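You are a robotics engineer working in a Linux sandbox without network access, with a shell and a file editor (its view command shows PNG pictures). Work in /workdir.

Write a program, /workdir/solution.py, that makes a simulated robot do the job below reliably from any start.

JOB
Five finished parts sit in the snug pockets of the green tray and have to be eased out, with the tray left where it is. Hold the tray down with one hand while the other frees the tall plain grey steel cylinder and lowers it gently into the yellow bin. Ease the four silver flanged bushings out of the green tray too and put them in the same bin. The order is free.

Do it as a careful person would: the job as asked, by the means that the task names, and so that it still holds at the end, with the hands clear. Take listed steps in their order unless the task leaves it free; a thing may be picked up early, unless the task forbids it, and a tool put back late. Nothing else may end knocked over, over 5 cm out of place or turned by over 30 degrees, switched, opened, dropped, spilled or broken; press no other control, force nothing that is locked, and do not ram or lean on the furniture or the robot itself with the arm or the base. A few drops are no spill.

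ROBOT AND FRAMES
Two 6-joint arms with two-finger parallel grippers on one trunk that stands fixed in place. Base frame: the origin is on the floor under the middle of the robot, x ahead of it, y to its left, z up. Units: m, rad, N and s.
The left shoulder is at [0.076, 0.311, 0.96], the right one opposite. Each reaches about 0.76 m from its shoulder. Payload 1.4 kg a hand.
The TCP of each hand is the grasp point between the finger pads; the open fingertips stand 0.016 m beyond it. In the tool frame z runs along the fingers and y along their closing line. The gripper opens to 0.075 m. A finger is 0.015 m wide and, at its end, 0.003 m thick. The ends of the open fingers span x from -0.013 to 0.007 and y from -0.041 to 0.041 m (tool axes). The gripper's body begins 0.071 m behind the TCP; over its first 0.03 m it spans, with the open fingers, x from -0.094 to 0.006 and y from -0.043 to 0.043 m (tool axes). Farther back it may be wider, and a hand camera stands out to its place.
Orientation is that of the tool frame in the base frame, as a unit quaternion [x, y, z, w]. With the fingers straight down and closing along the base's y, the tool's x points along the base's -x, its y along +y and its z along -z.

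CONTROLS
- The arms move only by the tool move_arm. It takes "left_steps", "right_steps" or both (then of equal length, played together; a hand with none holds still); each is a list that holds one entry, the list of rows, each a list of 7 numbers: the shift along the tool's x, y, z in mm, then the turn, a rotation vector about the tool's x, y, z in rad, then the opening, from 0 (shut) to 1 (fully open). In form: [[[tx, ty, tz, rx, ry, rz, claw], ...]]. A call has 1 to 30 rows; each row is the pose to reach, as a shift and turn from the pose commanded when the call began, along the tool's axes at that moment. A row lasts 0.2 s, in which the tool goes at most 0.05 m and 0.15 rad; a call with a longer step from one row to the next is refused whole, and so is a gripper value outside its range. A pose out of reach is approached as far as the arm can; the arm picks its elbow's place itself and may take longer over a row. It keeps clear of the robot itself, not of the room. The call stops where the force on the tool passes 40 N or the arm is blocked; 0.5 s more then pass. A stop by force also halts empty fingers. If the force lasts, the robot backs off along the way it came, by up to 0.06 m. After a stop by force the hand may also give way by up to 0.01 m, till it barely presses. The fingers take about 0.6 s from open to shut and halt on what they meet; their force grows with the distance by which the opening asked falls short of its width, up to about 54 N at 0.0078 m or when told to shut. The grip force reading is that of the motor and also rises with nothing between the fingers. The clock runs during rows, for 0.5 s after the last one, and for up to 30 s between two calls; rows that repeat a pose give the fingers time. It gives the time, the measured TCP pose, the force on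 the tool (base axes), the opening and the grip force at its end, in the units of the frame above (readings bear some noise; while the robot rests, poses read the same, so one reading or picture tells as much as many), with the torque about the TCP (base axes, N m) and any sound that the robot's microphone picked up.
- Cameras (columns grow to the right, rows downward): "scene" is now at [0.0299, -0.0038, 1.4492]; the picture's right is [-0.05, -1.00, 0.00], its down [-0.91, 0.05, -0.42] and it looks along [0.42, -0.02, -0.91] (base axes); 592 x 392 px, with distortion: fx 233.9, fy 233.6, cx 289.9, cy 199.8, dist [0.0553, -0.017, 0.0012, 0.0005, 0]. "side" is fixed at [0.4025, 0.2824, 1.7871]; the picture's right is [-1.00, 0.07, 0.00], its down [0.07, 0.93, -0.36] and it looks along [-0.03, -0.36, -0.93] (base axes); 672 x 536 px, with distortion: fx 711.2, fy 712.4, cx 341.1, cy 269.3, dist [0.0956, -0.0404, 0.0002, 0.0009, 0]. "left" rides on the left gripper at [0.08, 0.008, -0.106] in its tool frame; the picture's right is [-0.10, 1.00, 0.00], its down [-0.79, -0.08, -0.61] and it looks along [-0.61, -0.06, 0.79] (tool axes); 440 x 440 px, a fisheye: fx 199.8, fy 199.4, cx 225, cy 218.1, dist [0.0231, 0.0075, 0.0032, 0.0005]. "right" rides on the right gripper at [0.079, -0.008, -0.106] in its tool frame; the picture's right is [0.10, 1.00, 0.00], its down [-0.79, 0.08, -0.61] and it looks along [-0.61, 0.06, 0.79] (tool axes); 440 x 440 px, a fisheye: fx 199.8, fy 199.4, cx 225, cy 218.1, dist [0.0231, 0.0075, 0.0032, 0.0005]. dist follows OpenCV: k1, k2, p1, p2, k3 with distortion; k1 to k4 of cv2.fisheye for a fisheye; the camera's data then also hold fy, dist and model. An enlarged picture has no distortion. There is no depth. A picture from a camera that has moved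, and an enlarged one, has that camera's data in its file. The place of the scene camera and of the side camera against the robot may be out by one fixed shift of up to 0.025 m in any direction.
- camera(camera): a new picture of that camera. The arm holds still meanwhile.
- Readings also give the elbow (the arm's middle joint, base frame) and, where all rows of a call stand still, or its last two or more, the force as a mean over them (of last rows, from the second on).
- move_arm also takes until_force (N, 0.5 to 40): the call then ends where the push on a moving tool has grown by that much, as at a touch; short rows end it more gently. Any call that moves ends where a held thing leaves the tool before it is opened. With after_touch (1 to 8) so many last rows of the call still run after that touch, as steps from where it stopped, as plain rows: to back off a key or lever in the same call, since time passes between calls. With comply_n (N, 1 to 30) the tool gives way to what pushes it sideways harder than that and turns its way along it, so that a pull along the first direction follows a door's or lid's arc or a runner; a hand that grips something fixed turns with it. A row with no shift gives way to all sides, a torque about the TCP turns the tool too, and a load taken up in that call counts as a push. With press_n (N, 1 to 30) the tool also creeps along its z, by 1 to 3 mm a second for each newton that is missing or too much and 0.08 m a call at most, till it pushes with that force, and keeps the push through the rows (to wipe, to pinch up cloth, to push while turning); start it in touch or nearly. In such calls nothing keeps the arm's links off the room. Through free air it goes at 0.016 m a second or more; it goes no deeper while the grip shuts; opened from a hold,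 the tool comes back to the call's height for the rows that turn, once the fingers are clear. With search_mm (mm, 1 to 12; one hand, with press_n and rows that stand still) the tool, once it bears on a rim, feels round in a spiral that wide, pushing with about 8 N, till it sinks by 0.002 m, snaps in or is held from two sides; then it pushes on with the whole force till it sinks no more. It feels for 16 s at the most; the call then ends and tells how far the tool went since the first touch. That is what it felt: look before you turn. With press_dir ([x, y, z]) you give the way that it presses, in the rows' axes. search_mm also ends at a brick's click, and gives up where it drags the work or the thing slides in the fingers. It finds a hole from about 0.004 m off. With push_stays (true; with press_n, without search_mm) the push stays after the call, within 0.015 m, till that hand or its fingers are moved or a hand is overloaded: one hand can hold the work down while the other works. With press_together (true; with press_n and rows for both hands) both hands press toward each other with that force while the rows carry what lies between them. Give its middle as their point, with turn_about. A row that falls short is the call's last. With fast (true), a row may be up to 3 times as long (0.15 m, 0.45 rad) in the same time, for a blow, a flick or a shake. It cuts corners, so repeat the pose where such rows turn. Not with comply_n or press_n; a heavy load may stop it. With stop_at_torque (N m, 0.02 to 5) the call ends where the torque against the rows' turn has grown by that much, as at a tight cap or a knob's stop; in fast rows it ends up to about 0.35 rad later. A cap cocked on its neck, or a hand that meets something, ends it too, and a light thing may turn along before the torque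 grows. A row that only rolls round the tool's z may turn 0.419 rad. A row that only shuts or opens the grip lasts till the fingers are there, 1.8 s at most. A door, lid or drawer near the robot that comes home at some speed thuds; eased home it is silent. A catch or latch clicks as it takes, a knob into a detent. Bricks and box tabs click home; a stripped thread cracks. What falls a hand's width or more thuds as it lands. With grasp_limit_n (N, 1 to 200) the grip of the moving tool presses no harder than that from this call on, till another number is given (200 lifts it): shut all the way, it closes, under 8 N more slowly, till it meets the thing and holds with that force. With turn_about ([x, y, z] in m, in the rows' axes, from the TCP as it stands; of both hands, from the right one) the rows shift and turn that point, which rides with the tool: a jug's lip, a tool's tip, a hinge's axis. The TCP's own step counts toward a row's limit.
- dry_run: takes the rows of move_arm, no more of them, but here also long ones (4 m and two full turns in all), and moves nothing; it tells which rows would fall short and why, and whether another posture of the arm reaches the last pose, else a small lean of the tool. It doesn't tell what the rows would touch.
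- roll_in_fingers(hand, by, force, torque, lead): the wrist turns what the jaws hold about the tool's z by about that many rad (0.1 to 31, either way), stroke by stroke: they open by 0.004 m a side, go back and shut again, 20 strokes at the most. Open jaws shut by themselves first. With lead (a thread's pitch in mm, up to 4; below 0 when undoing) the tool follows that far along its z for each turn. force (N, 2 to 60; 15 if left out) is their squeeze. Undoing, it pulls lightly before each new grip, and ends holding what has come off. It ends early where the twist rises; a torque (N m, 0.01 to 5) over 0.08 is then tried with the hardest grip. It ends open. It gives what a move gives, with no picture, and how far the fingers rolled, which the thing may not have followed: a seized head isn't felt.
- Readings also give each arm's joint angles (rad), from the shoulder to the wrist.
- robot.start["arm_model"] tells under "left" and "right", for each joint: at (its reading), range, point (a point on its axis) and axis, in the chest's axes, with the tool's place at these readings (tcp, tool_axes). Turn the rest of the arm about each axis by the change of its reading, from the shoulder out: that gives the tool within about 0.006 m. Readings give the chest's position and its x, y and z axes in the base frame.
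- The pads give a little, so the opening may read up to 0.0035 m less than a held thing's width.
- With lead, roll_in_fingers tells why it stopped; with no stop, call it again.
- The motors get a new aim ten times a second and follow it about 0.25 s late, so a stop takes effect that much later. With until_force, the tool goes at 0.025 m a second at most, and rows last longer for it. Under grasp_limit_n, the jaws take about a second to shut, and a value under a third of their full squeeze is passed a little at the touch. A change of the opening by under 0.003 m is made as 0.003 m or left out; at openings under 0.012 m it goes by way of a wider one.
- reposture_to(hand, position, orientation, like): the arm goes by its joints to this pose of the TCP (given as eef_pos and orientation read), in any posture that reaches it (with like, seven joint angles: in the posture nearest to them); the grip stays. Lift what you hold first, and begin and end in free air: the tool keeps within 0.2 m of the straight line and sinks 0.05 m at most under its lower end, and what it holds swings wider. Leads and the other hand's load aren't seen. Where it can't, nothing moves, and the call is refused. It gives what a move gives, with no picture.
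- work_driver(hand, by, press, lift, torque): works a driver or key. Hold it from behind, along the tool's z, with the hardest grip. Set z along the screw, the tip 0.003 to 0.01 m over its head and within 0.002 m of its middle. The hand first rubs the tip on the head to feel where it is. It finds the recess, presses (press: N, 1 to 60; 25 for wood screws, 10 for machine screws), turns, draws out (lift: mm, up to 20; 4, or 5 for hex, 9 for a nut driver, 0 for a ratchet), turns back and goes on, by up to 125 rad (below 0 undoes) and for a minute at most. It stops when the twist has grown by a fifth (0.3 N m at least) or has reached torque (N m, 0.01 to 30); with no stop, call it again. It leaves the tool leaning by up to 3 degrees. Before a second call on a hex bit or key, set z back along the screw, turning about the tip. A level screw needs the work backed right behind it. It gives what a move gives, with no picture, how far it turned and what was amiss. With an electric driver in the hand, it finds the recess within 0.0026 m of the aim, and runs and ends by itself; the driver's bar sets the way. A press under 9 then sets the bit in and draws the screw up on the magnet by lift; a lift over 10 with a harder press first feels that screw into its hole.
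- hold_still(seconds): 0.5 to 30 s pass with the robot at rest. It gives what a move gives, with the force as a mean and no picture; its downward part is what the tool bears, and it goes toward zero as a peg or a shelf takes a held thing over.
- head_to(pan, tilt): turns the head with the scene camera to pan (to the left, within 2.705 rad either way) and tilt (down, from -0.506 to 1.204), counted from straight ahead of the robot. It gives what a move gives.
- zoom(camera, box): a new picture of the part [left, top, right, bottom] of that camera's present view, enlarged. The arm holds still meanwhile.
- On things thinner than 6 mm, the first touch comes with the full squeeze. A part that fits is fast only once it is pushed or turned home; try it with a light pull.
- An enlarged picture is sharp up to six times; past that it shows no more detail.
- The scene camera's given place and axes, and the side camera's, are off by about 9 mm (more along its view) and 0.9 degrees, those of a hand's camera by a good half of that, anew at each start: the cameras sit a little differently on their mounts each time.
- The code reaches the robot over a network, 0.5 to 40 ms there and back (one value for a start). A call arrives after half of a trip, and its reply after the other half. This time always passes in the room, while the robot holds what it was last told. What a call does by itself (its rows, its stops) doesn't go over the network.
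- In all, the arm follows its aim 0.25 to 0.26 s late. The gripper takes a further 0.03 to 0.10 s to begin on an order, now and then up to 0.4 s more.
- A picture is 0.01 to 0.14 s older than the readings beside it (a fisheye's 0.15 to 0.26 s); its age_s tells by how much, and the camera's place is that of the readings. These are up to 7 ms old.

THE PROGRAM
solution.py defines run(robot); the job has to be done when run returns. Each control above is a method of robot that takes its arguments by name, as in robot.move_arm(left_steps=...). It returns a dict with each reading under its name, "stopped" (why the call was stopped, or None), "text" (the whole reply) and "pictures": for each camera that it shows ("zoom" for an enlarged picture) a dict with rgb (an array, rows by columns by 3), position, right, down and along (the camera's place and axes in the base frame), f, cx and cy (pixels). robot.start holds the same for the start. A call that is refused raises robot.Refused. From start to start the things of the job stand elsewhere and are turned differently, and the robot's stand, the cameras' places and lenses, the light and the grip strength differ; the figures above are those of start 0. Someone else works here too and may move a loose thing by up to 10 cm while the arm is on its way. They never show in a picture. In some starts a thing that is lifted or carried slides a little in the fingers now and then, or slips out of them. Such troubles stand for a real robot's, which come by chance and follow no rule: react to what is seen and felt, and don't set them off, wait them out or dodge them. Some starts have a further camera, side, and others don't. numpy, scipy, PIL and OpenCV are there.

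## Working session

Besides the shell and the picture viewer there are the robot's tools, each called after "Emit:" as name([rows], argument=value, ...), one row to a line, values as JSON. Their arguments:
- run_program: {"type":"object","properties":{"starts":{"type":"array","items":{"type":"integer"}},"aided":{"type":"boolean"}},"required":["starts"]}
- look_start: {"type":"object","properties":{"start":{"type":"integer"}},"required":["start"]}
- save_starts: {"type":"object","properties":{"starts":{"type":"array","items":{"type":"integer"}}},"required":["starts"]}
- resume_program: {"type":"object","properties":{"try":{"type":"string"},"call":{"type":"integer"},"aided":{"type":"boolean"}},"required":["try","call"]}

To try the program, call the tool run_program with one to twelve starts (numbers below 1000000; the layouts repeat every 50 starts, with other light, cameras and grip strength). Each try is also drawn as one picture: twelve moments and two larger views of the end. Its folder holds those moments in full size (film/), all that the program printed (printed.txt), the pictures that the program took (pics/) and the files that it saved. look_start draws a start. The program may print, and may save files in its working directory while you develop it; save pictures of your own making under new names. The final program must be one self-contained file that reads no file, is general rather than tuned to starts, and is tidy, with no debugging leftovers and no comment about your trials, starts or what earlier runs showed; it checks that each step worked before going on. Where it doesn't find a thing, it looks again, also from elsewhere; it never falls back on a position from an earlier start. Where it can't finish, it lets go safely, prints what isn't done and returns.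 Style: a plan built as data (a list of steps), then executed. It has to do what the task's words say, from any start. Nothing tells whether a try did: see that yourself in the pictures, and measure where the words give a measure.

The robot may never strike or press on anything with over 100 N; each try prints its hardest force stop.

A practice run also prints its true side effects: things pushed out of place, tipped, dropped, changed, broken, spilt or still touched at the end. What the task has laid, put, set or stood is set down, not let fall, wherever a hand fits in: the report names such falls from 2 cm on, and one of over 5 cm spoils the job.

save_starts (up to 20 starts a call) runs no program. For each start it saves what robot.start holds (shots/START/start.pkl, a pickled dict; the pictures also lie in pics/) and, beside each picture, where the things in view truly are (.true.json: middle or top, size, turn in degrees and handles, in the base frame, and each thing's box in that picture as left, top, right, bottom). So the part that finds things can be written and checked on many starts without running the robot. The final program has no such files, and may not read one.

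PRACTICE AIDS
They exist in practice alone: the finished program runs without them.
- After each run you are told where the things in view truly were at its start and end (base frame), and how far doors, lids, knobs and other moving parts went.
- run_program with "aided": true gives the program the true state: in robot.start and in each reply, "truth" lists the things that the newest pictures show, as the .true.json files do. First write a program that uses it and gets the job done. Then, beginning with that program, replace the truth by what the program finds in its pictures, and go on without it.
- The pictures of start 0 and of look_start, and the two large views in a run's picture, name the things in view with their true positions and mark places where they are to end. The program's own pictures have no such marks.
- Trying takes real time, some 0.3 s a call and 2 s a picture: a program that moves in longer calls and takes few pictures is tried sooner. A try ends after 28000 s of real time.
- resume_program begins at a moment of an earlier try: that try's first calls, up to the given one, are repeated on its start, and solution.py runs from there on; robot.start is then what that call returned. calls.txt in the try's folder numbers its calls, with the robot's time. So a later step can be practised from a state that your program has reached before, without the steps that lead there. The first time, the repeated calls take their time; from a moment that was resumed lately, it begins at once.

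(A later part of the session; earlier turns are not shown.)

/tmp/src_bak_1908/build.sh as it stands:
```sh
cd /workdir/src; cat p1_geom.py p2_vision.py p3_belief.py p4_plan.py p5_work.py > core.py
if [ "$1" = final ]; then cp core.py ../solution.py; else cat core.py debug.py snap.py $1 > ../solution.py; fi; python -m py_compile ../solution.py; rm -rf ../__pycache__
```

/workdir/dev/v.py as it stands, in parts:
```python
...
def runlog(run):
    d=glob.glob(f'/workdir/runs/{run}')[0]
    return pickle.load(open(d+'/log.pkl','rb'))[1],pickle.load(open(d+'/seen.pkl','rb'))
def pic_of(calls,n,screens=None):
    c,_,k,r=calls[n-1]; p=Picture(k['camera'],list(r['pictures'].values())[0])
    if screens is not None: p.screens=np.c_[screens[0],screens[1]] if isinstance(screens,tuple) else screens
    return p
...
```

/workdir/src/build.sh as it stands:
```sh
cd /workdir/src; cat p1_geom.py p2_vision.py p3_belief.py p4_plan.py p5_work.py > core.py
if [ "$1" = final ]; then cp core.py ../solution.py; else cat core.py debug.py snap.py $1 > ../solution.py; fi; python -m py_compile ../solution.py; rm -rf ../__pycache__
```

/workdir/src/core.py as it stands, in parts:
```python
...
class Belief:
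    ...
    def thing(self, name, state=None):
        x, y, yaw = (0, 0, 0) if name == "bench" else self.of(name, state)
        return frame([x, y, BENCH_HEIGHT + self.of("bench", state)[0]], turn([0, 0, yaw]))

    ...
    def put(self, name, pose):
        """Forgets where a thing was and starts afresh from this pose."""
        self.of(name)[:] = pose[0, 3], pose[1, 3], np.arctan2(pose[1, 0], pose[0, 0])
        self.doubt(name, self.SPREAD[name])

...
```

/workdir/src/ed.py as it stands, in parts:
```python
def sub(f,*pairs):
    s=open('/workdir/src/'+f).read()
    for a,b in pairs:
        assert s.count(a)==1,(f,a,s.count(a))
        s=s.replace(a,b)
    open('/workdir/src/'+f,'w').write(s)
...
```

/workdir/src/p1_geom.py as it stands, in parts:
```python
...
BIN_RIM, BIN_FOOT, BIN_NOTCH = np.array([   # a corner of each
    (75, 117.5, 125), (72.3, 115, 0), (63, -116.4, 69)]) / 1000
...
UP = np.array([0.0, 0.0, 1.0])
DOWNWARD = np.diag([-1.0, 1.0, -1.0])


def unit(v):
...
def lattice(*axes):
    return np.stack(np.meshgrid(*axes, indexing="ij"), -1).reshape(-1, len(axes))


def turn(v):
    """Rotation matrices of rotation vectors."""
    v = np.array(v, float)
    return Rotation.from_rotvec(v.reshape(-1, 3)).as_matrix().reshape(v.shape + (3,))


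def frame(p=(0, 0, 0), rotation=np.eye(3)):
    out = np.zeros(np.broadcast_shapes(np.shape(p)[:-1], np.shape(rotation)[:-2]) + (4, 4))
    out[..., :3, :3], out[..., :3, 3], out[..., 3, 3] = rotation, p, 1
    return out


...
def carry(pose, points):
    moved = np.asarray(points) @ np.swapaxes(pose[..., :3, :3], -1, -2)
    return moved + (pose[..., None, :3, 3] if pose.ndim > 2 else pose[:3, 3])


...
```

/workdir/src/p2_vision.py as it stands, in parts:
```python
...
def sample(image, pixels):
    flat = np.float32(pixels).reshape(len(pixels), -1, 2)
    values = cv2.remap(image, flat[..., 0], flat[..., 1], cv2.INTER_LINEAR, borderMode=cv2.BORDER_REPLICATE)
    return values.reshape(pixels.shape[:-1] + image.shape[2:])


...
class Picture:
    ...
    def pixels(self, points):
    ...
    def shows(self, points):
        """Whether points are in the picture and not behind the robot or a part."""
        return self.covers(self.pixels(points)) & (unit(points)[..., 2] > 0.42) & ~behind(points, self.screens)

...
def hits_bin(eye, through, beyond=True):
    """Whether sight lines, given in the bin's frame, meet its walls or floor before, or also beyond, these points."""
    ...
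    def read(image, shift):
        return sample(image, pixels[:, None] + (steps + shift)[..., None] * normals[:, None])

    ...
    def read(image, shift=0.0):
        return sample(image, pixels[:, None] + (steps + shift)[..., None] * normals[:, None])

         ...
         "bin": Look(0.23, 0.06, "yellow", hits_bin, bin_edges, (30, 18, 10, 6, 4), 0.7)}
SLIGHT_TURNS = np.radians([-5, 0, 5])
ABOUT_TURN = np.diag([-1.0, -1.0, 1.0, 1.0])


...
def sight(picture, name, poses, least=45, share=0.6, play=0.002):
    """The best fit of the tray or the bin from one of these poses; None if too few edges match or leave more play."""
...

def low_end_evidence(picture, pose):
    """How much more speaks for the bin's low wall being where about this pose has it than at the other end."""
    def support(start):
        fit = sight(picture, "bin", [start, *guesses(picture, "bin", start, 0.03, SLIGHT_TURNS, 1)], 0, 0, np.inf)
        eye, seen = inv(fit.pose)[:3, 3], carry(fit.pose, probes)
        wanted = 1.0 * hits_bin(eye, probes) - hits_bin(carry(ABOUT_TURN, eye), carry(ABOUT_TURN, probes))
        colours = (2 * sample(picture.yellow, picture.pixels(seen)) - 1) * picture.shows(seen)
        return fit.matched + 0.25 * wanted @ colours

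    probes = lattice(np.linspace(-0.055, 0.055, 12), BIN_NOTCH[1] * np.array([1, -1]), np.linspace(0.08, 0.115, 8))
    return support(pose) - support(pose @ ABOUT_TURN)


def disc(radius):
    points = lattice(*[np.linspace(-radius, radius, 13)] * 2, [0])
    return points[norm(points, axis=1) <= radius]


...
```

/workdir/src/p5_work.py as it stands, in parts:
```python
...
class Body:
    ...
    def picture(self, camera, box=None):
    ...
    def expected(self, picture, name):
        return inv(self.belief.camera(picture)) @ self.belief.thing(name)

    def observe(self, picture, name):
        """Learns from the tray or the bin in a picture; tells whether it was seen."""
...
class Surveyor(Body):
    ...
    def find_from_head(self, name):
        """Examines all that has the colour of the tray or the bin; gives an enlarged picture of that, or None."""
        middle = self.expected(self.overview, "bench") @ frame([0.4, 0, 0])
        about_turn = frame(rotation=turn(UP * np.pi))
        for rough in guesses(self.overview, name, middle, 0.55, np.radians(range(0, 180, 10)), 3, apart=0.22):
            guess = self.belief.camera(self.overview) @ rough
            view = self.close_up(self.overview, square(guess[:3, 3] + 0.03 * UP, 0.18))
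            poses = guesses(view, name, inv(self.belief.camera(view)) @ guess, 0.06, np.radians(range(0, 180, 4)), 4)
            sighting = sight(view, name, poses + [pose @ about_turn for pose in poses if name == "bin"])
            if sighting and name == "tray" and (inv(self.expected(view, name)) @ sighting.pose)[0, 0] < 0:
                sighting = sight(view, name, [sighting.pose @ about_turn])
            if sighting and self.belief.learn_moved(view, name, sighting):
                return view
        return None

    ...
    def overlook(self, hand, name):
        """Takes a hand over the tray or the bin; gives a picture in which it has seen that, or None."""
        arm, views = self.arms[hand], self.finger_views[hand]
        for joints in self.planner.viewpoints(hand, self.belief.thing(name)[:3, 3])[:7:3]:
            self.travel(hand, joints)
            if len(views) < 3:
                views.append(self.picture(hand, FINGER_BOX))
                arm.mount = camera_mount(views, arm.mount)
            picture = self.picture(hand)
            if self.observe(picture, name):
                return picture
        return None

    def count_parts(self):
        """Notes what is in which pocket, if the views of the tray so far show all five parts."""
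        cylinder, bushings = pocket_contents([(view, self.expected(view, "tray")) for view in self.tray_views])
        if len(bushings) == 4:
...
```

```bash
cd /workdir/dev; cat > t49.py <<'EOF'
from v import *
ds=sorted(glob.glob('/workdir/runs/0[2345]*/seen.pkl'))
ds=[d for d in ds if d.split('/')[-2]>='030']
for d in ds[int(sys.argv[1])::2]:
    run=d.split('/')[-2]
    try: calls,seen=runlog(run)
    except Exception as ex: print(run,'skip'); continue
    out=[]
    for cam in ('scene','left','right'):
        for e in [e for e in seen if e['name']=='bin' and calls[e['call']-1][2]['camera']==cam][:1]:
            try:
                p=pic_of(calls,e['call'],e['screens'])
                t=time.time(); v=low_end_evidence(p,e['before'])
                out.append('%s %d %5.0f'%(cam[0],e['ok'],v))
            except Exception as ex: out.append('%s EXC %s'%(cam[0],str(ex)[:30]))
    print(run[:3],run[9:],' | '.join(out),flush=True)
EOF
export OMP_NUM_THREADS=1; (timeout 550 python t49.py 0 > /tmp/a0.txt 2>&1 &  timeout 550 python t49.py 1 > /tmp/a1.txt 2>&1; wait); cat /tmp/a0.txt /tmp/a1.txt | sort | paste - - 
```

```text
030 60 	031 60 
032 101 s 1    72 | l 1    75 | r 1    50	032 107 s 1    28 | l 1    67 | r 1    41
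032 114 s 1    64 | l 1    51 | r 1   135	033 213 s 1    -1 | l 1    71 | r 1    36
033 215 s 1    54 | l 1    66 | r 1   111	033 217 s 1    59 | l 1    62 | r 1    67
033 218 s 1    75 | l 1    67 | r 1   117	033 220 s 1    38 | l 1    37 | r 1    69
033 222 s 1    73 | l 1    72 | r 1   127	033 224 s 1    75 | l 1    28 | r 1    41
033 227 s 1    75 | l 1    63 | r 1   129	033 228 s 1    27 | l 1   107 | r 1    77
033 229 s 1    79 | l 1    58 | r 1    59	033 230 s 1    74 | l 1    65 | r 1    22
033 231 s 1    -5 | l 1    34 | r 1    85	034 232 s 1    77 | l 1    80 | r 1   121
034 235 s 1    59 | l 1    44 | r 1    66	034 236 s 1    66 | l 1    67 | r 1   114
034 237 s 1    80 | l 1    80 | r 1   128	034 239 s 1    34 | l 1    47 | r 1    38
034 240 s 1    75 | l 1    65 | r 1    50	034 241 s 1    16 | l 1    70 | r 1    42
034 243 s 1    64 | l 1    67 | r 1   132	034 245 s 1    43 | l 1    66 | r 1    43
034 246 s 1    36 | l 1    68 | r 1   110	034 247 s 1    69 | l 1    49 | r 1    78
034 248 s 1    62 | l 1    59 | r 1   123	035 107 s 1    35 | l 1    67 | r 1    52
035 114 s 1    64 | l 1    52 | r 1   134	035 213 s 1    13 | l 1    69 | r 1    64
035 227 s 1    75 | l 1    66 | r 1   128	035 239 s 1    35 | l 1    46 | r 1    30
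035 247 s 1    60 | l 1    58 | r 1   115	036 249 s 1    60 | l 1    61 | r 1    68
036 300 s 1    -8 | l 1    64 | r 1    93	036 301 s 1    77 | l 1    74 | r 1    56
036 302 s 1    77 | l 1    80 | r 1   111	036 303 s 1    71 | l 1    56 | r 1    80
036 304 s 1    57 | l 1    68 | r 1    54	036 305 s 1    55 | l 1    45 | r 1    76
036 306 s 1    76 | l 1    60 | r 1   121	036 307 s 1    32 | l 1    67 | r 1    50
036 308 s 1    75 | l 1    78 | r 1    67	036 309 s 1    44 | l 1    46 | r 1    68
036 310 s 1    70 | l 1    76 | r 1   139	037 311 s 1    79 | l 1    66 | r 1    57
037 312 s 1    66 | l 1   117 | r 1    68	037 313 s 1    33 | l 1    70 | r 1    35
037 314 s 1    66 | l 1    54 | r 1   134	037 315 s 1    53 | l 1    70 | r 1   117
037 316 s 1    82 | l 1    60 | r 1    64	037 317 s 1    44 | l 1    60 | r 1    57
037 318 s 1    95 | l 1    57 | r 1   119	037 319 s 1    47 | l 1    56 | r 1    95
037 320 s 1    10 | l 1    36 | r 1    73	037 321 s 1    50 | l 1    63 | r 1    64
037 360 s 1    73 | l 1    90 | r 1   137	038 313 s 1    35 | l 1    71 | r 1    38
038 316 s 1    82 | l 1    61 | r 1    62	038 318 s 1    97 | l 1    46 | r 1   123
038 322 s 1    73 | l 1    75 | r 1   139	038 323 s 1    65 | l 1    49 | r 1    57
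038 324 s 1    60 | l 1    41 | r 1    48	038 325 s 1    64 | l 1    43 | r 1    21
038 326 s 1    72 | l 1    76 | r 1   139	038 327 s 1    75 | l 1    60 | r 1   130
038 328 s 1    -0 | l 1    49 | r 1    67	038 329 s 1    79 | l 1    66 | r 1    54
038 330 s 1    63 | l 1    48 | r 1    53	039 324 s 1    50 | l 1    14 | r 1    47
039 331 s 1    -5 | l 1    35 | r 1    78	039 332 s 1    78 | l 1    81 | r 1   115
039 333 s 1    60 | l 1    67 | r 1    62	039 334 s 1    65 | l 1    55 | r 1    71
039 335 s 1    66 | l 1    38 | r 1    71	039 336 s 1    58 | l 1    68 | r 1    57
039 337 s 1    78 | l 1    81 | r 1   119	039 338 s 1    42 | l 1    66 | r 1   130
039 339 s 1    65 | l 1    51 | r 1    29	039 340 s 1    74 | l 1    67 | r 1    42
039 341 s 1    15 | l 1    66 | r 1    66	040 334 s 1    61 | l 1    59 | r 1    70
040 342 s 1    57 | l 1    53 | r 1   136	040 343 s 1    48 | l 1    66 | r 1   132
040 344 s 1    43 | l 1    51 | r 1    51	040 345 s 1    67 | l 1    64 | r 1    30
040 346 s 1    42 | l 1    69 | r 1   106	040 347 s 1    58 | l 1    58 | r 1   111
040 348 s 1    65 | l 1    64 | r 1   119	040 349 s 1    64 | l 1    67 | r 1    64
040 350 s 1    -3 | l 1    61 | r 1    64	040 351 s 1    73 | l 1    79 | r 1    54
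040 384 s 1    80 | l 1    60 | r 1    72	041 334 s 1    44 | l 1   107 | r 1    67
041 352 s 1    80 | l 1    79 | r 1   118	041 353 s 1    77 | l 1    37 | r 1    81
041 354 s 1    58 | l 1    67 | r 1    46	041 355 s 1    34 | l 1    46 | r 1    68
041 356 s 1    64 | l 1    45 | r 1   126	041 357 s 1    67 | l 1    67 | r 1    52
041 358 s 1    75 | l 1    86 | r 1    77	041 359 s 1    63 | l 1    45 | r 1    65
041 361 s 1    80 | l 1    66 | r 1    46	041 362 s 1    42 | l 1   119 | r 1    67
041 434 s 1   119 | l 1    84 | r 1    75	045 364 s 1    20 | l 1    54 | r 1   128
050 378 s 1     5 | l 1   -93 | r 1   -60	050 414 s 1    55 | l 1    56 | r 1   137
```

```bash
cd /workdir/src; cat > e.py <<'EOF'
from ed import *
s=open('p2_vision.py').read()
a=s.index('def low_end_evidence'); b=s.index('def disc(radius)')
s=s[:a]+'''def bin_reversed(picture, pose):
    """Whether the bin's outline, and the colours at its ends, put its low wall at the other end than this pose does."""
    def support(start):
        fit = sight(picture, "bin", [start], share=0.5, play=0.005)
        if not fit:
            return 0.0
        eye, seen = inv(fit.pose)[:3, 3], carry(fit.pose, probes)
        wanted = 1.0 * hits_bin(eye, probes) - hits_bin(carry(ABOUT_TURN, eye), carry(ABOUT_TURN, probes))
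        colours = (2 * sample(picture.yellow, picture.pixels(seen)) - 1) * picture.shows(seen)
        return fit.matched + 0.25 * wanted @ colours

    probes = lattice(np.linspace(-0.055, 0.055, 12), [BIN_NOTCH[1], -BIN_NOTCH[1]], np.linspace(0.08, 0.115, 8))
    return support(pose @ ABOUT_TURN) > support(pose) + 8


'''+s[b:]
open('p2_vision.py','w').write(s)
sub('p2_vision.py',('''SLIGHT_TURNS = np.radians([-5, 0, 5])
ABOUT_TURN = np.diag([-1.0, -1.0, 1.0, 1.0])
''',''))
sub('p1_geom.py',('''DOWNWARD = np.diag([-1.0, 1.0, -1.0])
''','''DOWNWARD = np.diag([-1.0, 1.0, -1.0])
ABOUT_TURN = np.diag([-1.0, -1.0, 1.0, 1.0])
'''))
sub('p5_work.py',('''        about_turn = frame(rotation=turn(UP * np.pi))
''',''),
('[pose @ about_turn for','[pose @ ABOUT_TURN for'),('sighting.pose @ about_turn','sighting.pose @ ABOUT_TURN'),
('''            picture = self.picture(hand)
            if self.observe(picture, name):
                return picture
''','''            picture = self.picture(hand)
            seen = self.observe(picture, name)
            if name == "bin" and bin_reversed(picture, self.expected(picture, name)):
                self.belief.put(name, self.belief.thing(name) @ ABOUT_TURN)
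                seen = self.observe(picture, name)
            if seen:
                return picture
'''))
EOF
python e.py; rm e.py; bash build.sh; python /tmp/lint.py | grep -v " [xyzid]$"; awk 'length>120' p?_*.py
cd ../dev; cat > t49.py <<'EOF'
from v import *
ds=sorted(glob.glob('/workdir/runs/0[2345]*/seen.pkl'))
ds=[d for d in ds if d.split('/')[-2]>='032']
for d in ds[int(sys.argv[1])::2]:
    run=d.split('/')[-2]
    try: calls,seen=runlog(run)
    except Exception as ex: print(run,'skip'); continue
    out=[]
    for cam in ('left','right'):
        for e in [e for e in seen if e['name']=='bin' and calls[e['call']-1][2]['camera']==cam][:1]:
            p=pic_of(calls,e['call'],e['screens'])
            out.append('%s %d%d'%(cam[0],bin_reversed(p,e['after']),bin_reversed(p,e['after']@ABOUT_TURN)))
    print(run[:3],run[9:],' '.join(out),flush=True)
EOF
export OMP_NUM_THREADS=1; (timeout 550 python t49.py 0 > /tmp/a0.txt 2>&1 &  timeout 550 python t49.py 1 > /tmp/a1.txt 2>&1; wait); cat /tmp/a0.txt /tmp/a1.txt | sort | grep -v "l 01 r 01"; cat /tmp/a0.txt /tmp/a1.txt | wc -l
```

```text
once: ['run']
050 378 l 10 r 10
108
```

```bash
cd /workdir/dev; cat par.sh; cat t19.py; (bash par.sh t19.py > /tmp/t19.txt 2>&1; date >> /tmp/t19.txt)
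```

```text
export OMP_NUM_THREADS=1 OPENBLAS_NUM_THREADS=1; timeout 1500 python $1 "range(0,50,2)" > o1.txt 2>&1 & timeout 1500 python $1 "range(1,50,2)" > o2.txt 2>&1; wait; sort -n -s o1.txt o2.txt
from t3 import *
for s in eval(sys.argv[1]):
    rng=np.random.default_rng(s+2000)
    try: W=world(s%50)
    except IndexError: print(s,'no truth'); continue
    B=W[0]
    for h in SIDE: B.of(h)[:]=rng.normal(0,[.012]*3+[.025]*3+[.002]*3)
    d=rng.normal(0,.004,2); B.of('tray')[:2]+=d; B.of('bin')[:2]+=d; W[1].fence_off_background()
    t0=time.time(); print(s,simulate(*W,rng),'%.0fs'%(time.time()-t0),flush=True)
Still running in the background as job /tmp/bash_jobs.1000/aadb423bf45c (pid 14945).
```

```bash
cut -c1-170 /tmp/t19.txt; grep -c "" /tmp/t19.txt; grep -E "FAIL|STUCK|LOOP|!" /tmp/t19.txt | cut -c1-250
```

```text
0 C:h25R10/0(3) | =R30/14(2) | h52R30/10(2) | =R30/20(3) | =R40/14(3) 41s
1 C:h25R0/0(1) | =R48/12(3) | h52R20/10(2) | =R30/10(2) | =R40/10(2) 81s
2 C:h25R0/0(1) | h35R20/10(2) | =R48/22(4) | =R48/13(3) | h52R40/10(3) 64s
3 C:h25R0/0(1) | =R30/10(2) | =R48/13(4) | =R48/22(4) | h52R40/20(4) 44s
4 C:h25R40/0(3) | h25R55/25(3) | h25R55/12(3) | h35L40/21(4) | =L40/18(4) 25s
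5 C:h15R30/0(4) | =R40/20(3) | h25L40/21(3) | h52R40/10(2) | h52R48/22(3) 49s
6 C:h25R30/0(4) | h25R40/14(4) | h52R40/30(5) | =R48/22(3) | =R55/7(3) 27s
7 C:h25R48/0(2) | h35R30/14(2) | =R48/13(3) | =R48/13(3) | h52R40/14(3) 60s
8 C:h25R0/0(1) | h35R30/10(3) | =R48/12(3) | =R48/10(4) | h52R40/20(4) 71s
9 C:h25R30/0(4) | h25R40/20(3) | =R48/22(3) | h52R40/10(2) | =R48/13(2) 33s
10 C:h25R55/0(8) | h52L20R40/10(2) | h45L48/12(9) | =L40/15(9) | =L20R40/30(4) 33s
11 C:h25R0/0(1) | h35R30/10(2) | =R48/22(4) | =R48/27(4) | h52R40/10(1) 62s
12 C:h52L-19/0(2) | =L20/10(1) | =L0/10(2) | =L10/0(1) | =L20/10(1) 39s
13 C:h25R55/0(3) | =R55/7(2) | h35L10R20/10(2) | h35L48/7(4) | =L48/12(4) 36s
14 C:h15R20/0(5) | =R40/20(4) | h52R40/0(5) | =R48/27(5) | =R55/12(4) 41s
15 C:h25R-19/0(2) | h35R30/20(2) | =R48/18(3) | =R48/13(3) | h52R40/20(3) 46s
16 C:h15R48/0(7) | h52L20/23(4) | h35L30/23(5) | =L10R48/30(6) | h35L20R48/30(6) 27s
17 C:h25R0/0(2) | h35R20/14(2) | =R48/12(3) | =R48/18(3) | h52R40/14(2) 54s
18 C:h25R30/0(3) | =R48/13(4) | h25L48/12(5) | =L40/21(6) | =L40/8(6) 33s
19 C:h35R48/0(3) | =R40/10(3) | h52R40/10(3) | =R48/22(4) | =R55/10(4) 23s
20 C:h25R0/0(2) | h35R30/10(2) | =R48/22(3) | =R48/13(3) | h52R40/14(3) 55s
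21 C:h15R30/0(6) | =R40/21(3) | h25R48/13(2) | h45L30/21(3) | =L30/14(3) 33s
22 C:h25R48/0(2) | h25R48/22(3) | =R55/7(4) | h45R55/15(3) | h25L30R20/10(1) 37s
23 C:h58L10/0(3) | =L20/10(2) | h25R55/25(4) | h52L20/10(2) | =L10/10(2) 28s
24 C:h25R0/0(1) | =R48/12(3) | h52R20/10(2) | =R20/10(2) | =R30/10(2) 65s
25 C:h25R0/0(1) | h35R20/10(2) | h15L40/10(3) | h52R30/10(2) | =R40/10(2) 66s
26 C:h35R-19/0(6) | =R40/14(3) | =R48/22(3) | =R55/7(3) | h52R55/15(3) 35s
27 C:h25R48/0(2) | =R55/7(3) | h25R55/12(2) | h35L30R20/10(2) | h35L20R20/0(1) 33s
28 C:h25R0/0(2) | h35R20/10(2) | =R48/12(3) | =R40/14(3) | h52R30/14(2) 66s
29 C:h15R0/0(1) | =R48/10(3) | h15L30/10(2) | =L0/21(4) | =L20/10(2) 52s
30 C:h25R40/0(3) | =R55/18(4) | h35L20/10(3) | =L30/21(3) | =L30/10(2) 34s
31 C:h25R0/0(2) | h35R20/10(2) | =R48/12(2) | =R40/14(3) | h52R30/10(2) 75s
32 C:h25R0/0(2) | h35R20/10(1) | =R48/0(3) | =R48/13(3) | h52R30/10(2) 62s
33 C:h15R20/0(3) | =R40/21(3) | h25L48/10(4) | =L55/10(3) | =L30/10(2) 41s
34 C:h25R48/0(5) | h52L20/10(2) | =L0/10(2) | =L10/10(2) | =L10/14(2) 34s
35 C:h25R0/0(3) | h35R20/10(2) | =R48/7(3) | =R48/18(3) | h52R40/14(3) 51s
36 C:h25R0/0(1) | h35R20/10(2) | =R48/8(4) | =R48/13(4) | h52R30/10(3) 64s
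37 C:h25R0/0(2) | h35R30/10(3) | =R48/12(4) | h52R30/10(2) | =R40/10(2) 52s
38 C:h25R48/0(3) | =R55/0(4) | h35L20R20/10(1) | h35L30R20/10(1) | h35L48/12(3) 40s
39 C:h15R20/0(2) | =R40/10(3) | h25L30/21(3) | =L40/13(3) | =L30/14(3) 51s
40 C:h25R30/0(3) | =R48/0(4) | h25L10/0(3) | =L20/10(3) | =L10/10(3) 45s
41 C:h15R30/0(4) | =R40/20(3) | h25R48/22(3) | =R48/13(3) | h52R55/18(4) 36s
42 C:h25R-19/0(3) | h35R30/20(2) | =R48/22(3) | =R48/13(3) | h52R40/14(3) 33s
43 C:h25R30/0(6) | h25R40/10(5) | h52R40/30(5) | =R48/22(4) | =R55/12(3) 30s
44 C:h0R55/0(5) | h52L20/14(3) | =L10/0(2) | =L10/10(3) | =L20/14(3) 28s
45 C:h15R20/0(2) | =R40/10(3) | h25L40/21(3) | =L40/13(3) | =L40/10(2) 52s
46 C:h25R48/0(3) | h25R40/14(3) | =R48/8(4) | h52R48/0(4) | h25L55/10(5) 32s
47 C:h25R10/0(3) | =R20/10(2) | =R48/22(4) | =R48/18(4) | h52R40/10(2) 39s
48 C:h25R48/0(2) | h25R40/10(3) | =R48/8(3) | =R55/10(4) | h25L20R10/0(2) 52s
49 C:h15R30/0(4) | =R48/18(3) | h52R48/22(3) | =R55/7(3) | h35L30R20/10(2) 29s
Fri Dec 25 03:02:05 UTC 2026
51
```

```bash
cd /workdir/src; bash build.sh final; cp ../solution.py ../dev/final_051.py; grep -c DEBUG ../solution.py
```

```text
0
```

Emit:
run_program(starts=[428,400,431,391,394,464,410,416,413,388,427,422])

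```text
start 428: the program ran to its end; ended at 489 s after 241 calls; force stops 0; side effects: none; picture: runs/051_start428/film.png
truly, at the start (base frame, m): pocket tray middle [0.436, 0.08, 0.723], turned -90.0 degrees; steel blank middle [0.411, 0.004, 0.749], turned -90.0 degrees; parts bin middle [0.403, -0.246, 0.777], turned -41.0 degrees; flanged bushing middle [0.411, 0.105, 0.732], turned -90.0 degrees; flanged bushing middle [0.461, 0.105, 0.732], turned -90.0 degrees; flanged bushing middle [0.461, 0.055, 0.732], turned -90.0 degrees; flanged bushing middle [0.461, 0.156, 0.732], turned -90.0 degrees
truly, at the end (base frame, m): pocket tray middle [0.436, 0.08, 0.723], turned -90.0 degrees; steel blank middle [0.399, -0.189, 0.749], turned -101.0 degrees; parts bin middle [0.403, -0.246, 0.777], turned -41.0 degrees; flanged bushing middle [0.394, -0.295, 0.732], turned -155.0 degrees; flanged bushing middle [0.378, -0.245, 0.732], turned -135.0 degrees; flanged bushing middle [0.335, -0.293, 0.732], turned -81.0 degrees; flanged bushing middle [0.429, -0.249, 0.732], turned -90.0 degrees
truly, parts that move: bench scale tare button slides from 0 (shut) to 2 (open) mm: -0 at the start, -0 to -0 on the way, -0 at the end; gauge lifting lever turns from 0 (shut) to 60 (open) degrees: 0 at the start, 0 to 0 on the way, 0 at the end; gauge power button slides from 0 (shut) to 3 (open) mm: -0 at the start, -0 to -0 on the way, -0 at the end; gauge plunger slides from 0 (shut) to 21 (open) mm: -0 at the start, -0 to -0 on the way, -0 at the end
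All five parts are in the bin.

start 400: the program ran to its end; ended at 676 s after 312 calls; force stops 0; side effects: none; picture: runs/051_start400/film.png
truly, at the start (base frame, m): pocket tray middle [0.485, 0.08, 0.723], turned -90.0 degrees; steel blank middle [0.46, 0.004, 0.749], turned -90.0 degrees; parts bin middle [0.461, -0.185, 0.777], turned -27.0 degrees; flanged bushing middle [0.46, 0.105, 0.732], turned -90.0 degrees; flanged bushing middle [0.51, 0.105, 0.732], turned -90.0 degrees; flanged bushing middle [0.51, 0.055, 0.732], turned -90.0 degrees; flanged bushing middle [0.51, 0.156, 0.732], turned -90.0 degrees
truly, at the end (base frame, m): pocket tray middle [0.488, 0.08, 0.723], turned -91.0 degrees; steel blank middle [0.413, -0.198, 0.749], turned -165.0 degrees; parts bin middle [0.461, -0.185, 0.777], turned -27.0 degrees; flanged bushing middle [0.516, -0.129, 0.732], turned -134.0 degrees; flanged bushing middle [0.465, -0.177, 0.732], turned -102.0 degrees; flanged bushing middle [0.448, -0.13, 0.732], turned -155.0 degrees; flanged bushing middle [0.452, -0.251, 0.732], turned -77.0 degrees
truly, parts that move: bench scale tare button slides from 0 (shut) to 2 (open) mm: -0 at the start, -0 to -0 on the way, -0 at the end; gauge power button slides from 0 (shut) to 3 (open) mm: -0 at the start, -0 to -0 on the way, -0 at the end; gauge lifting lever turns from 0 (shut) to 60 (open) degrees: 0 at the start, 0 to 0 on the way, 0 at the end; gauge plunger slides from 0 (shut) to 21 (open) mm: -0 at the start, -0 to -0 on the way, -0 at the end
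put part 2 of 5 into the bin: the flanged bushing slipped out of the right hand
put part 4 of 5 into the bin: the flanged bushing slipped out of the right hand
All five parts are in the bin.

start 431: the program ran to its end; ended at 492 s after 229 calls; force stops 0; side effects: none; picture: runs/051_start431/film.png
truly, at the start (base frame, m): pocket tray middle [0.443, 0.08, 0.723], turned -90.0 degrees; steel blank middle [0.418, 0.004, 0.749], turned -90.0 degrees; parts bin middle [0.471, -0.274, 0.777], turned -31.0 degrees; flanged bushing middle [0.418, 0.105, 0.732], turned -90.0 degrees; flanged bushing middle [0.468, 0.105, 0.732], turned -90.0 degrees; flanged bushing middle [0.468, 0.055, 0.732], turned -90.0 degrees; flanged bushing middle [0.468, 0.156, 0.732], turned -90.0 degrees; bench scale tare button middle [0.639, -0.365, 0.734], slid to -0.0 (shut 0.0, open 0.002); bench scale middle [0.725, -0.31, 0.724], turned -90.0 degrees; marker pen middle [0.723, -0.06, 0.724], turned -82.0 degrees
truly, at the end (base frame, m): pocket tray middle [0.444, 0.08, 0.723], turned -90.0 degrees; steel blank middle [0.42, -0.283, 0.749], turned -82.0 degrees; parts bin middle [0.471, -0.274, 0.777], turned -31.0 degrees; flanged bushing middle [0.507, -0.257, 0.732], turned -132.0 degrees; flanged bushing middle [0.534, -0.218, 0.732], turned -135.0 degrees; flanged bushing middle [0.462, -0.219, 0.732], turned -162.0 degrees; flanged bushing middle [0.429, -0.343, 0.732], turned -80.0 degrees
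truly, parts that move: bench scale tare button slides from 0 (shut) to 2 (open) mm: -0 at the start, -0 to -0 on the way, -0 at the end; gauge lifting lever turns from 0 (shut) to 60 (open) degrees: 0 at the start, 0 to 0 on the way, 0 at the end; gauge power button slides from 0 (shut) to 3 (open) mm: -0 at the start, -0 to -0 on the way, -0 at the end; gauge plunger slides from 0 (shut) to 21 (open) mm: -0 at the start, -0 to -0 on the way, -0 at the end
All five parts are in the bin.

start 391: the program ran to its end; ended at 485 s after 239 calls; force stops 0; side effects: none; picture: runs/051_start391/film.png
truly, at the start (base frame, m): pocket tray middle [0.52, 0.107, 0.723], turned -90.0 degrees; steel blank middle [0.495, 0.031, 0.749], turned -90.0 degrees; parts bin middle [0.442, -0.216, 0.777], turned -19.0 degrees; flanged bushing middle [0.495, 0.132, 0.732], turned -90.0 degrees; flanged bushing middle [0.545, 0.132, 0.732], turned -90.0 degrees; flanged bushing middle [0.545, 0.082, 0.732], turned -90.0 degrees; flanged bushing middle [0.545, 0.183, 0.732], turned -90.0 degrees; bench scale tare button middle [0.639, -0.415, 0.734], slid to -0.0 (shut 0.0, open 0.002); bench scale middle [0.725, -0.36, 0.724], turned -90.0 degrees
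truly, at the end (base frame, m): pocket tray middle [0.517, 0.108, 0.723], turned -89.0 degrees; steel blank middle [0.474, -0.144, 0.749], turned -8.0 degrees; parts bin middle [0.442, -0.216, 0.777], turned -19.0 degrees; flanged bushing middle [0.475, -0.259, 0.732], turned -132.0 degrees; flanged bushing middle [0.471, -0.21, 0.732], turned -67.0 degrees; flanged bushing middle [0.422, -0.276, 0.732], turned -68.0 degrees; flanged bushing middle [0.42, -0.224, 0.732], turned -72.0 degrees
truly, parts that move: bench scale tare button slides from 0 (shut) to 2 (open) mm: -0 at the start, -0 to -0 on the way, -0 at the end; gauge lifting lever turns from 0 (shut) to 60 (open) degrees: 0 at the start, 0 to 0 on the way, 0 at the end; gauge power button slides from 0 (shut) to 3 (open) mm: -0 at the start, -0 to -0 on the way, -0 at the end; gauge plunger slides from 0 (shut) to 21 (open) mm: -0 at the start, -0 to -0 on the way, -0 at the end
All five parts are in the bin.

start 394: the program ran to its end; ended at 624 s after 288 calls; force stops 0; side effects: none; picture: runs/051_start394/film.png
truly, at the start (base frame, m): pocket tray middle [0.293, 0.372, 0.723], turned -45.0 degrees; steel blank middle [0.328, 0.301, 0.749], turned -45.0 degrees; parts bin middle [0.528, 0.049, 0.777], turned 17.0 degrees; flanged bushing middle [0.257, 0.372, 0.732], turned -45.0 degrees; flanged bushing middle [0.293, 0.408, 0.732], turned -45.0 degrees; flanged bushing middle [0.328, 0.372, 0.732], turned -45.0 degrees; flanged bushing middle [0.257, 0.443, 0.732], turned -45.0 degrees
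truly, at the end (base frame, m): pocket tray middle [0.291, 0.367, 0.723], turned -47.0 degrees; steel blank middle [0.561, 0.041, 0.749], turned -5.0 degrees; parts bin middle [0.528, 0.05, 0.777], turned 17.0 degrees; flanged bushing middle [0.478, 0.079, 0.732], turned -99.0 degrees; flanged bushing middle [0.588, -0.02, 0.732], turned -75.0 degrees; flanged bushing middle [0.503, 0.004, 0.732], turned -34.0 degrees; flanged bushing middle [0.526, 0.127, 0.732], turned 164.0 degrees; reject tray middle [0.149, 0.709, 0.735], turned -45.0 degrees
truly, parts that move: bench scale tare button slides from 0 (shut) to 2 (open) mm: -0 at the start, -0 to -0 on the way, -0 at the end; gauge lifting lever turns from 0 (shut) to 60 (open) degrees: 0 at the start, 0 to 0 on the way, 0 at the end; gauge power button slides from 0 (shut) to 3 (open) mm: -0 at the start, -0 to -0 on the way, -0 at the end; gauge plunger slides from 0 (shut) to 21 (open) mm: -0 at the start, -0 to -0 on the way, -0 at the end
put part 1 of 5 into the bin: the right arm stopped short: stopped in row 22 (right hand): the arm was blocked; the commanded pose is now the measured one
All five parts are in the bin.

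start 464: the program ran to its end; ended at 559 s after 284 calls; force stops 0; side effects: none; picture: runs/051_start464/film.png
truly, at the start (base frame, m): pocket tray middle [0.52, 0.122, 0.723], turned -90.0 degrees; steel blank middle [0.495, 0.046, 0.749], turned -90.0 degrees; parts bin middle [0.494, -0.321, 0.777], turned 173.0 degrees; flanged bushing middle [0.495, 0.147, 0.732], turned -90.0 degrees; flanged bushing middle [0.545, 0.147, 0.732], turned -90.0 degrees; flanged bushing middle [0.545, 0.097, 0.732], turned -90.0 degrees; flanged bushing middle [0.545, 0.198, 0.732], turned -90.0 degrees
truly, at the end (base frame, m): pocket tray middle [0.522, 0.121, 0.723], turned -91.0 degrees; steel blank middle [0.484, -0.399, 0.749], turned 86.0 degrees; parts bin middle [0.494, -0.321, 0.777], turned 173.0 degrees; flanged bushing middle [0.543, -0.264, 0.732], turned 120.0 degrees; flanged bushing middle [0.481, -0.252, 0.732], turned -63.0 degrees; flanged bushing middle [0.478, -0.331, 0.732], turned -146.0 degrees; flanged bushing middle [0.517, -0.303, 0.732], turned 135.0 degrees
truly, parts that move: bench scale tare button slides from 0 (shut) to 2 (open) mm: -0 at the start, -0 to -0 on the way, -0 at the end; gauge lifting lever turns from 0 (shut) to 60 (open) degrees: 0 at the start, 0 to 0 on the way, 0 at the end; gauge power button slides from 0 (shut) to 3 (open) mm: -0 at the start, -0 to -0 on the way, -0 at the end; gauge plunger slides from 0 (shut) to 21 (open) mm: -0 at the start, -0 to -0 on the way, -0 at the end
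All five parts are in the bin.

start 410: the program ran to its end; ended at 728 s after 361 calls; force stops 0; side effects: none; picture: runs/051_start410/film.png
truly, at the start (base frame, m): pocket tray middle [0.57, 0.245, 0.723], turned -90.0 degrees; steel blank middle [0.545, 0.169, 0.749], turned -90.0 degrees; parts bin middle [0.491, -0.125, 0.777], turned 23.0 degrees; flanged bushing middle [0.545, 0.27, 0.732], turned -90.0 degrees; flanged bushing middle [0.595, 0.27, 0.732], turned -90.0 degrees; flanged bushing middle [0.595, 0.22, 0.732], turned -90.0 degrees; flanged bushing middle [0.595, 0.321, 0.732], turned -90.0 degrees; bench scale tare button middle [0.689, -0.315, 0.734], slid to -0.0 (shut 0.0, open 0.002); bench scale middle [0.775, -0.26, 0.724], turned -90.0 degrees
truly, at the end (base frame, m): pocket tray middle [0.569, 0.244, 0.723], turned -90.0 degrees; steel blank middle [0.486, -0.048, 0.749], turned -19.0 degrees; parts bin middle [0.491, -0.125, 0.777], turned 23.0 degrees; flanged bushing middle [0.469, -0.104, 0.732], turned -60.0 degrees; flanged bushing middle [0.472, -0.172, 0.732], turned -117.0 degrees; flanged bushing middle [0.52, -0.132, 0.732], turned -41.0 degrees; flanged bushing middle [0.516, -0.185, 0.732], turned -106.0 degrees
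truly, parts that move: bench scale tare button slides from 0 (shut) to 2 (open) mm: -0 at the start, -0 to -0 on the way, -0 at the end; gauge lifting lever turns from 0 (shut) to 60 (open) degrees: 0 at the start, 0 to 0 on the way, 0 at the end; gauge power button slides from 0 (shut) to 3 (open) mm: -0 at the start, -0 to -0 on the way, -0 at the end; gauge plunger slides from 0 (shut) to 21 (open) mm: -0 at the start, -0 to -0 on the way, -0 at the end
All five parts are in the bin.

start 416: the program ran to its end; ended at 658 s after 338 calls; force stops 0; side effects: none; picture: runs/051_start416/film.png
truly, at the start (base frame, m): pocket tray middle [0.52, 0.214, 0.723], turned -90.0 degrees; steel blank middle [0.495, 0.138, 0.749], turned -90.0 degrees; parts bin middle [0.553, -0.052, 0.777], turned 87.0 degrees; flanged bushing middle [0.495, 0.239, 0.732], turned -90.0 degrees; flanged bushing middle [0.545, 0.239, 0.732], turned -90.0 degrees; flanged bushing middle [0.545, 0.189, 0.732], turned -90.0 degrees; flanged bushing middle [0.545, 0.29, 0.732], turned -90.0 degrees; bench scale tare button middle [0.639, -0.315, 0.734], slid to -0.0 (shut 0.0, open 0.002); bench scale middle [0.725, -0.26, 0.724], turned -90.0 degrees
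truly, at the end (base frame, m): pocket tray middle [0.519, 0.213, 0.723], turned -90.0 degrees; steel blank middle [0.641, -0.057, 0.749], turned -100.0 degrees; parts bin middle [0.553, -0.052, 0.777], turned 87.0 degrees; flanged bushing middle [0.498, -0.03, 0.732], turned 149.0 degrees; flanged bushing middle [0.492, -0.084, 0.732], turned -69.0 degrees; flanged bushing middle [0.588, -0.049, 0.732], turned -129.0 degrees; flanged bushing middle [0.55, -0.074, 0.735], turned -99.0 degrees
truly, parts that move: bench scale tare button slides from 0 (shut) to 2 (open) mm: -0 at the start, -0 to -0 on the way, -0 at the end; gauge lifting lever turns from 0 (shut) to 60 (open) degrees: 0 at the start, 0 to 0 on the way, 0 at the end; gauge power button slides from 0 (shut) to 3 (open) mm: -0 at the start, -0 to -0 on the way, -0 at the end; gauge plunger slides from 0 (shut) to 21 (open) mm: -0 at the start, -0 to -0 on the way, -0 at the end
All five parts are in the bin.

start 413: the program ran to its end; ended at 1034 s after 492 calls; force stops 0; side effects: none; picture: runs/051_start413/film.png
truly, at the start (base frame, m): pocket tray middle [0.52, 0.237, 0.723], turned -90.0 degrees; steel blank middle [0.495, 0.161, 0.749], turned -90.0 degrees; parts bin middle [0.461, -0.146, 0.777], turned -17.0 degrees; flanged bushing middle [0.495, 0.262, 0.732], turned -90.0 degrees; flanged bushing middle [0.545, 0.262, 0.732], turned -90.0 degrees; flanged bushing middle [0.545, 0.212, 0.732], turned -90.0 degrees; flanged bushing middle [0.545, 0.313, 0.732], turned -90.0 degrees; bench scale tare button middle [0.639, -0.315, 0.734], slid to -0.0 (shut 0.0, open 0.002); bench scale middle [0.725, -0.26, 0.724], turned -90.0 degrees
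truly, at the end (base frame, m): pocket tray middle [0.52, 0.238, 0.723], turned -89.0 degrees; steel blank middle [0.504, -0.092, 0.749], turned -132.0 degrees; parts bin middle [0.461, -0.146, 0.777], turned -17.0 degrees; flanged bushing middle [0.416, -0.168, 0.732], turned -154.0 degrees; flanged bushing middle [0.478, -0.167, 0.732], turned -55.0 degrees; flanged bushing middle [0.449, -0.115, 0.732], turned -132.0 degrees; flanged bushing middle [0.445, -0.211, 0.732], turned -142.0 degrees
truly, parts that move: bench scale tare button slides from 0 (shut) to 2 (open) mm: -0 at the start, -0 to -0 on the way, -0 at the end; gauge lifting lever turns from 0 (shut) to 60 (open) degrees: 0 at the start, 0 to 0 on the way, 0 at the end; gauge power button slides from 0 (shut) to 3 (open) mm: -0 at the start, -0 to -0 on the way, -0 at the end; gauge plunger slides from 0 (shut) to 21 (open) mm: -0 at the start, -0 to -0 on the way, -0 at the end
put part 2 of 5 into the bin: the flanged bushing slipped out of the left hand
put part 3 of 5 into the bin: the flanged bushing slipped out of the left hand
put part 4 of 5 into the bin: the flanged bushing slipped out of the left hand
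All five parts are in the bin.

start 388: the program ran to its end; ended at 720 s after 345 calls; force stops 0; side effects: none; picture: runs/051_start388/film.png
truly, at the start (base frame, m): pocket tray middle [0.57, 0.171, 0.723], turned -90.0 degrees; steel blank middle [0.545, 0.095, 0.749], turned -90.0 degrees; parts bin middle [0.485, -0.263, 0.777], turned -167.0 degrees; flanged bushing middle [0.545, 0.196, 0.732], turned -90.0 degrees; flanged bushing middle [0.595, 0.196, 0.732], turned -90.0 degrees; flanged bushing middle [0.595, 0.146, 0.732], turned -90.0 degrees; flanged bushing middle [0.595, 0.247, 0.732], turned -90.0 degrees
truly, at the end (base frame, m): pocket tray middle [0.568, 0.17, 0.723], turned -90.0 degrees; steel blank middle [0.504, -0.34, 0.749], turned 114.0 degrees; parts bin middle [0.485, -0.263, 0.777], turned -167.0 degrees; flanged bushing middle [0.437, -0.221, 0.732], turned -148.0 degrees; flanged bushing middle [0.453, -0.283, 0.732], turned -85.0 degrees; flanged bushing middle [0.493, -0.176, 0.732], turned -75.0 degrees; flanged bushing middle [0.5, -0.241, 0.732], turned -122.0 degrees
truly, parts that move: bench scale tare button slides from 0 (shut) to 2 (open) mm: -0 at the start, -0 to -0 on the way, -0 at the end; gauge lifting lever turns from 0 (shut) to 60 (open) degrees: 0 at the start, 0 to 0 on the way, 0 at the end; gauge power button slides from 0 (shut) to 3 (open) mm: -0 at the start, -0 to -0 on the way, -0 at the end; gauge plunger slides from 0 (shut) to 21 (open) mm: -0 at the start, -0 to -0 on the way, -0 at the end
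put part 3 of 5 into the bin: the flanged bushing slipped out of the right hand
All five parts are in the bin.

start 427: the program ran to its end; ended at 818 s after 416 calls; force stops 0; side effects: none; picture: runs/051_start427/film.png
truly, at the start (base frame, m): pocket tray middle [0.57, 0.184, 0.723], turned -90.0 degrees; steel blank middle [0.545, 0.108, 0.749], turned -90.0 degrees; parts bin middle [0.488, -0.208, 0.777], turned 13.0 degrees; flanged bushing middle [0.545, 0.209, 0.732], turned -90.0 degrees; flanged bushing middle [0.595, 0.209, 0.732], turned -90.0 degrees; flanged bushing middle [0.595, 0.159, 0.732], turned -90.0 degrees; flanged bushing middle [0.595, 0.26, 0.732], turned -90.0 degrees; bench scale tare button middle [0.689, -0.315, 0.734], slid to -0.0 (shut 0.0, open 0.002); bench scale middle [0.775, -0.26, 0.724], turned -90.0 degrees
truly, at the end (base frame, m): pocket tray middle [0.568, 0.184, 0.723], turned -90.0 degrees; steel blank middle [0.508, -0.292, 0.749], turned 142.0 degrees; parts bin middle [0.488, -0.208, 0.777], turned 13.0 degrees; flanged bushing middle [0.443, -0.174, 0.732], turned 146.0 degrees; flanged bushing middle [0.504, -0.191, 0.732], turned 25.0 degrees; flanged bushing middle [0.457, -0.236, 0.732], turned -70.0 degrees; flanged bushing middle [0.487, -0.129, 0.732], turned -160.0 degrees
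truly, parts that move: bench scale tare button slides from 0 (shut) to 2 (open) mm: -0 at the start, -0 to -0 on the way, -0 at the end; gauge lifting lever turns from 0 (shut) to 60 (open) degrees: 0 at the start, 0 to 0 on the way, 0 at the end; gauge power button slides from 0 (shut) to 3 (open) mm: -0 at the start, -0 to -0 on the way, -0 at the end; gauge plunger slides from 0 (shut) to 21 (open) mm: -0 at the start, -0 to -0 on the way, -0 at the end
All five parts are in the bin.

start 422: the program ran to its end; ended at 1180 s after 451 calls; force stops 0; side effects: none; picture: runs/051_start422/film.png
truly, at the start (base frame, m): pocket tray middle [0.57, 0.119, 0.723], turned -90.0 degrees; steel blank middle [0.545, 0.043, 0.749], turned -90.0 degrees; parts bin middle [0.467, -0.292, 0.777], turned 6.0 degrees; flanged bushing middle [0.545, 0.144, 0.732], turned -90.0 degrees; flanged bushing middle [0.595, 0.144, 0.732], turned -90.0 degrees; flanged bushing middle [0.595, 0.094, 0.732], turned -90.0 degrees; flanged bushing middle [0.595, 0.195, 0.732], turned -90.0 degrees
truly, at the end (base frame, m): pocket tray middle [0.566, 0.119, 0.723], turned -89.0 degrees; steel blank middle [0.459, -0.218, 0.749], turned -79.0 degrees; parts bin middle [0.467, -0.292, 0.777], turned 6.0 degrees; flanged bushing middle [0.48, -0.376, 0.732], turned 141.0 degrees; flanged bushing middle [0.494, -0.325, 0.732], turned -64.0 degrees; flanged bushing middle [0.935, -0.197, 0.728], turned -58.0 degrees; flanged bushing middle [0.465, -0.28, 0.732], turned -42.0 degrees
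truly, parts that move: bench scale tare button slides from 0 (shut) to 2 (open) mm: -0 at the start, -0 to -0 on the way, -0 at the end; gauge lifting lever turns from 0 (shut) to 60 (open) degrees: 0 at the start, 0 to 0 on the way, 0 at the end; gauge power button slides from 0 (shut) to 3 (open) mm: -0 at the start, -0 to -0 on the way, -0 at the end; gauge plunger slides from 0 (shut) to 21 (open) mm: -0 at the start, -0 to -0 on the way, -0 at the end; oil can plunger slides from 0 (shut) to 15 (open) mm: -0 at the start, -0 to -0 on the way, -0 at the end
put part 2 of 5 into the bin: the flanged bushing slipped out of the right hand
put part 5 of 5 into the bin: no hand can take a part on toward the bin
put part 5 of 5 into the bin: no hand can take a part on toward the bin
put part 5 of 5 into the bin: no hand can take a part on toward the bin
put part 5 of 5 into the bin: no hand can take a part on toward the bin
put part 5 of 5 into the bin: no hand can take a part on toward the bin
put part 5 of 5 into the bin: the flanged bushing is not to be seen
put part 5 of 5 into the bin: no hand can take a part on toward the bin
put part 5 of 5 into the bin: no hand can take a part on toward the bin
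Not done: put part 5 of 5 into the bin; take the hands clear
A flanged bushing is not in the bin.
```

View /workdir/runs/051_start422/film.png

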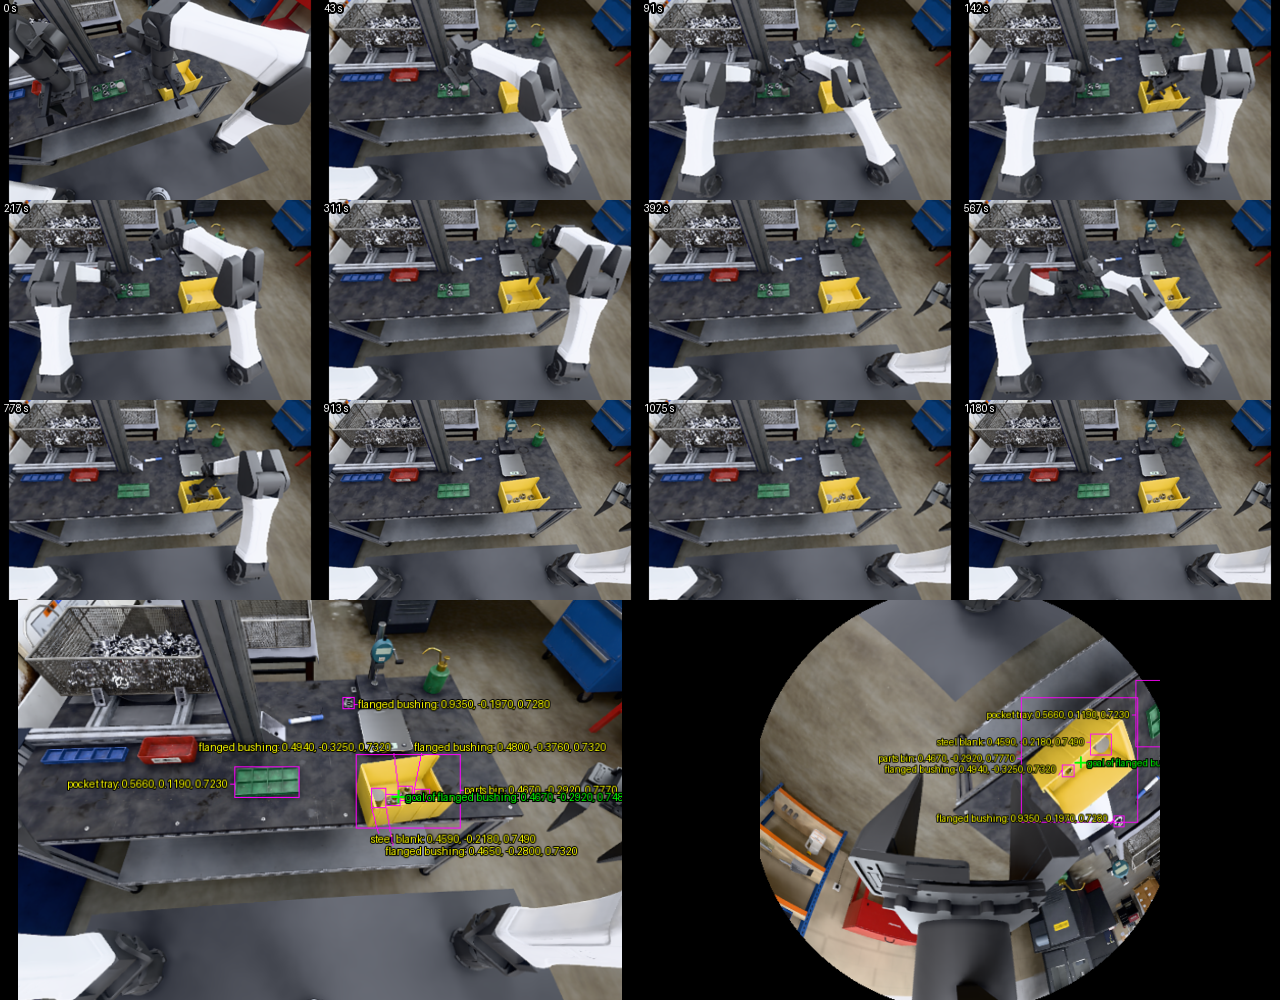

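```bash
cd /workdir/runs; ls 051_start422 ; grep -n -i -E "stopp|block|left the|slip|thud|sound" 051_start422/calls.txt 051_start394/calls.txt | cut -c1-300 | head; sed -n 1,5p 051_start394/calls.txt | cut -c1-300
```

```text
calls.txt
film
film.png
pics
printed.txt
solution.py
1 2.0 s move_arm
2 2.0 s zoom
3 3.2 s reposture_to
4 3.2 s zoom
5 6.2 s move_arm
```

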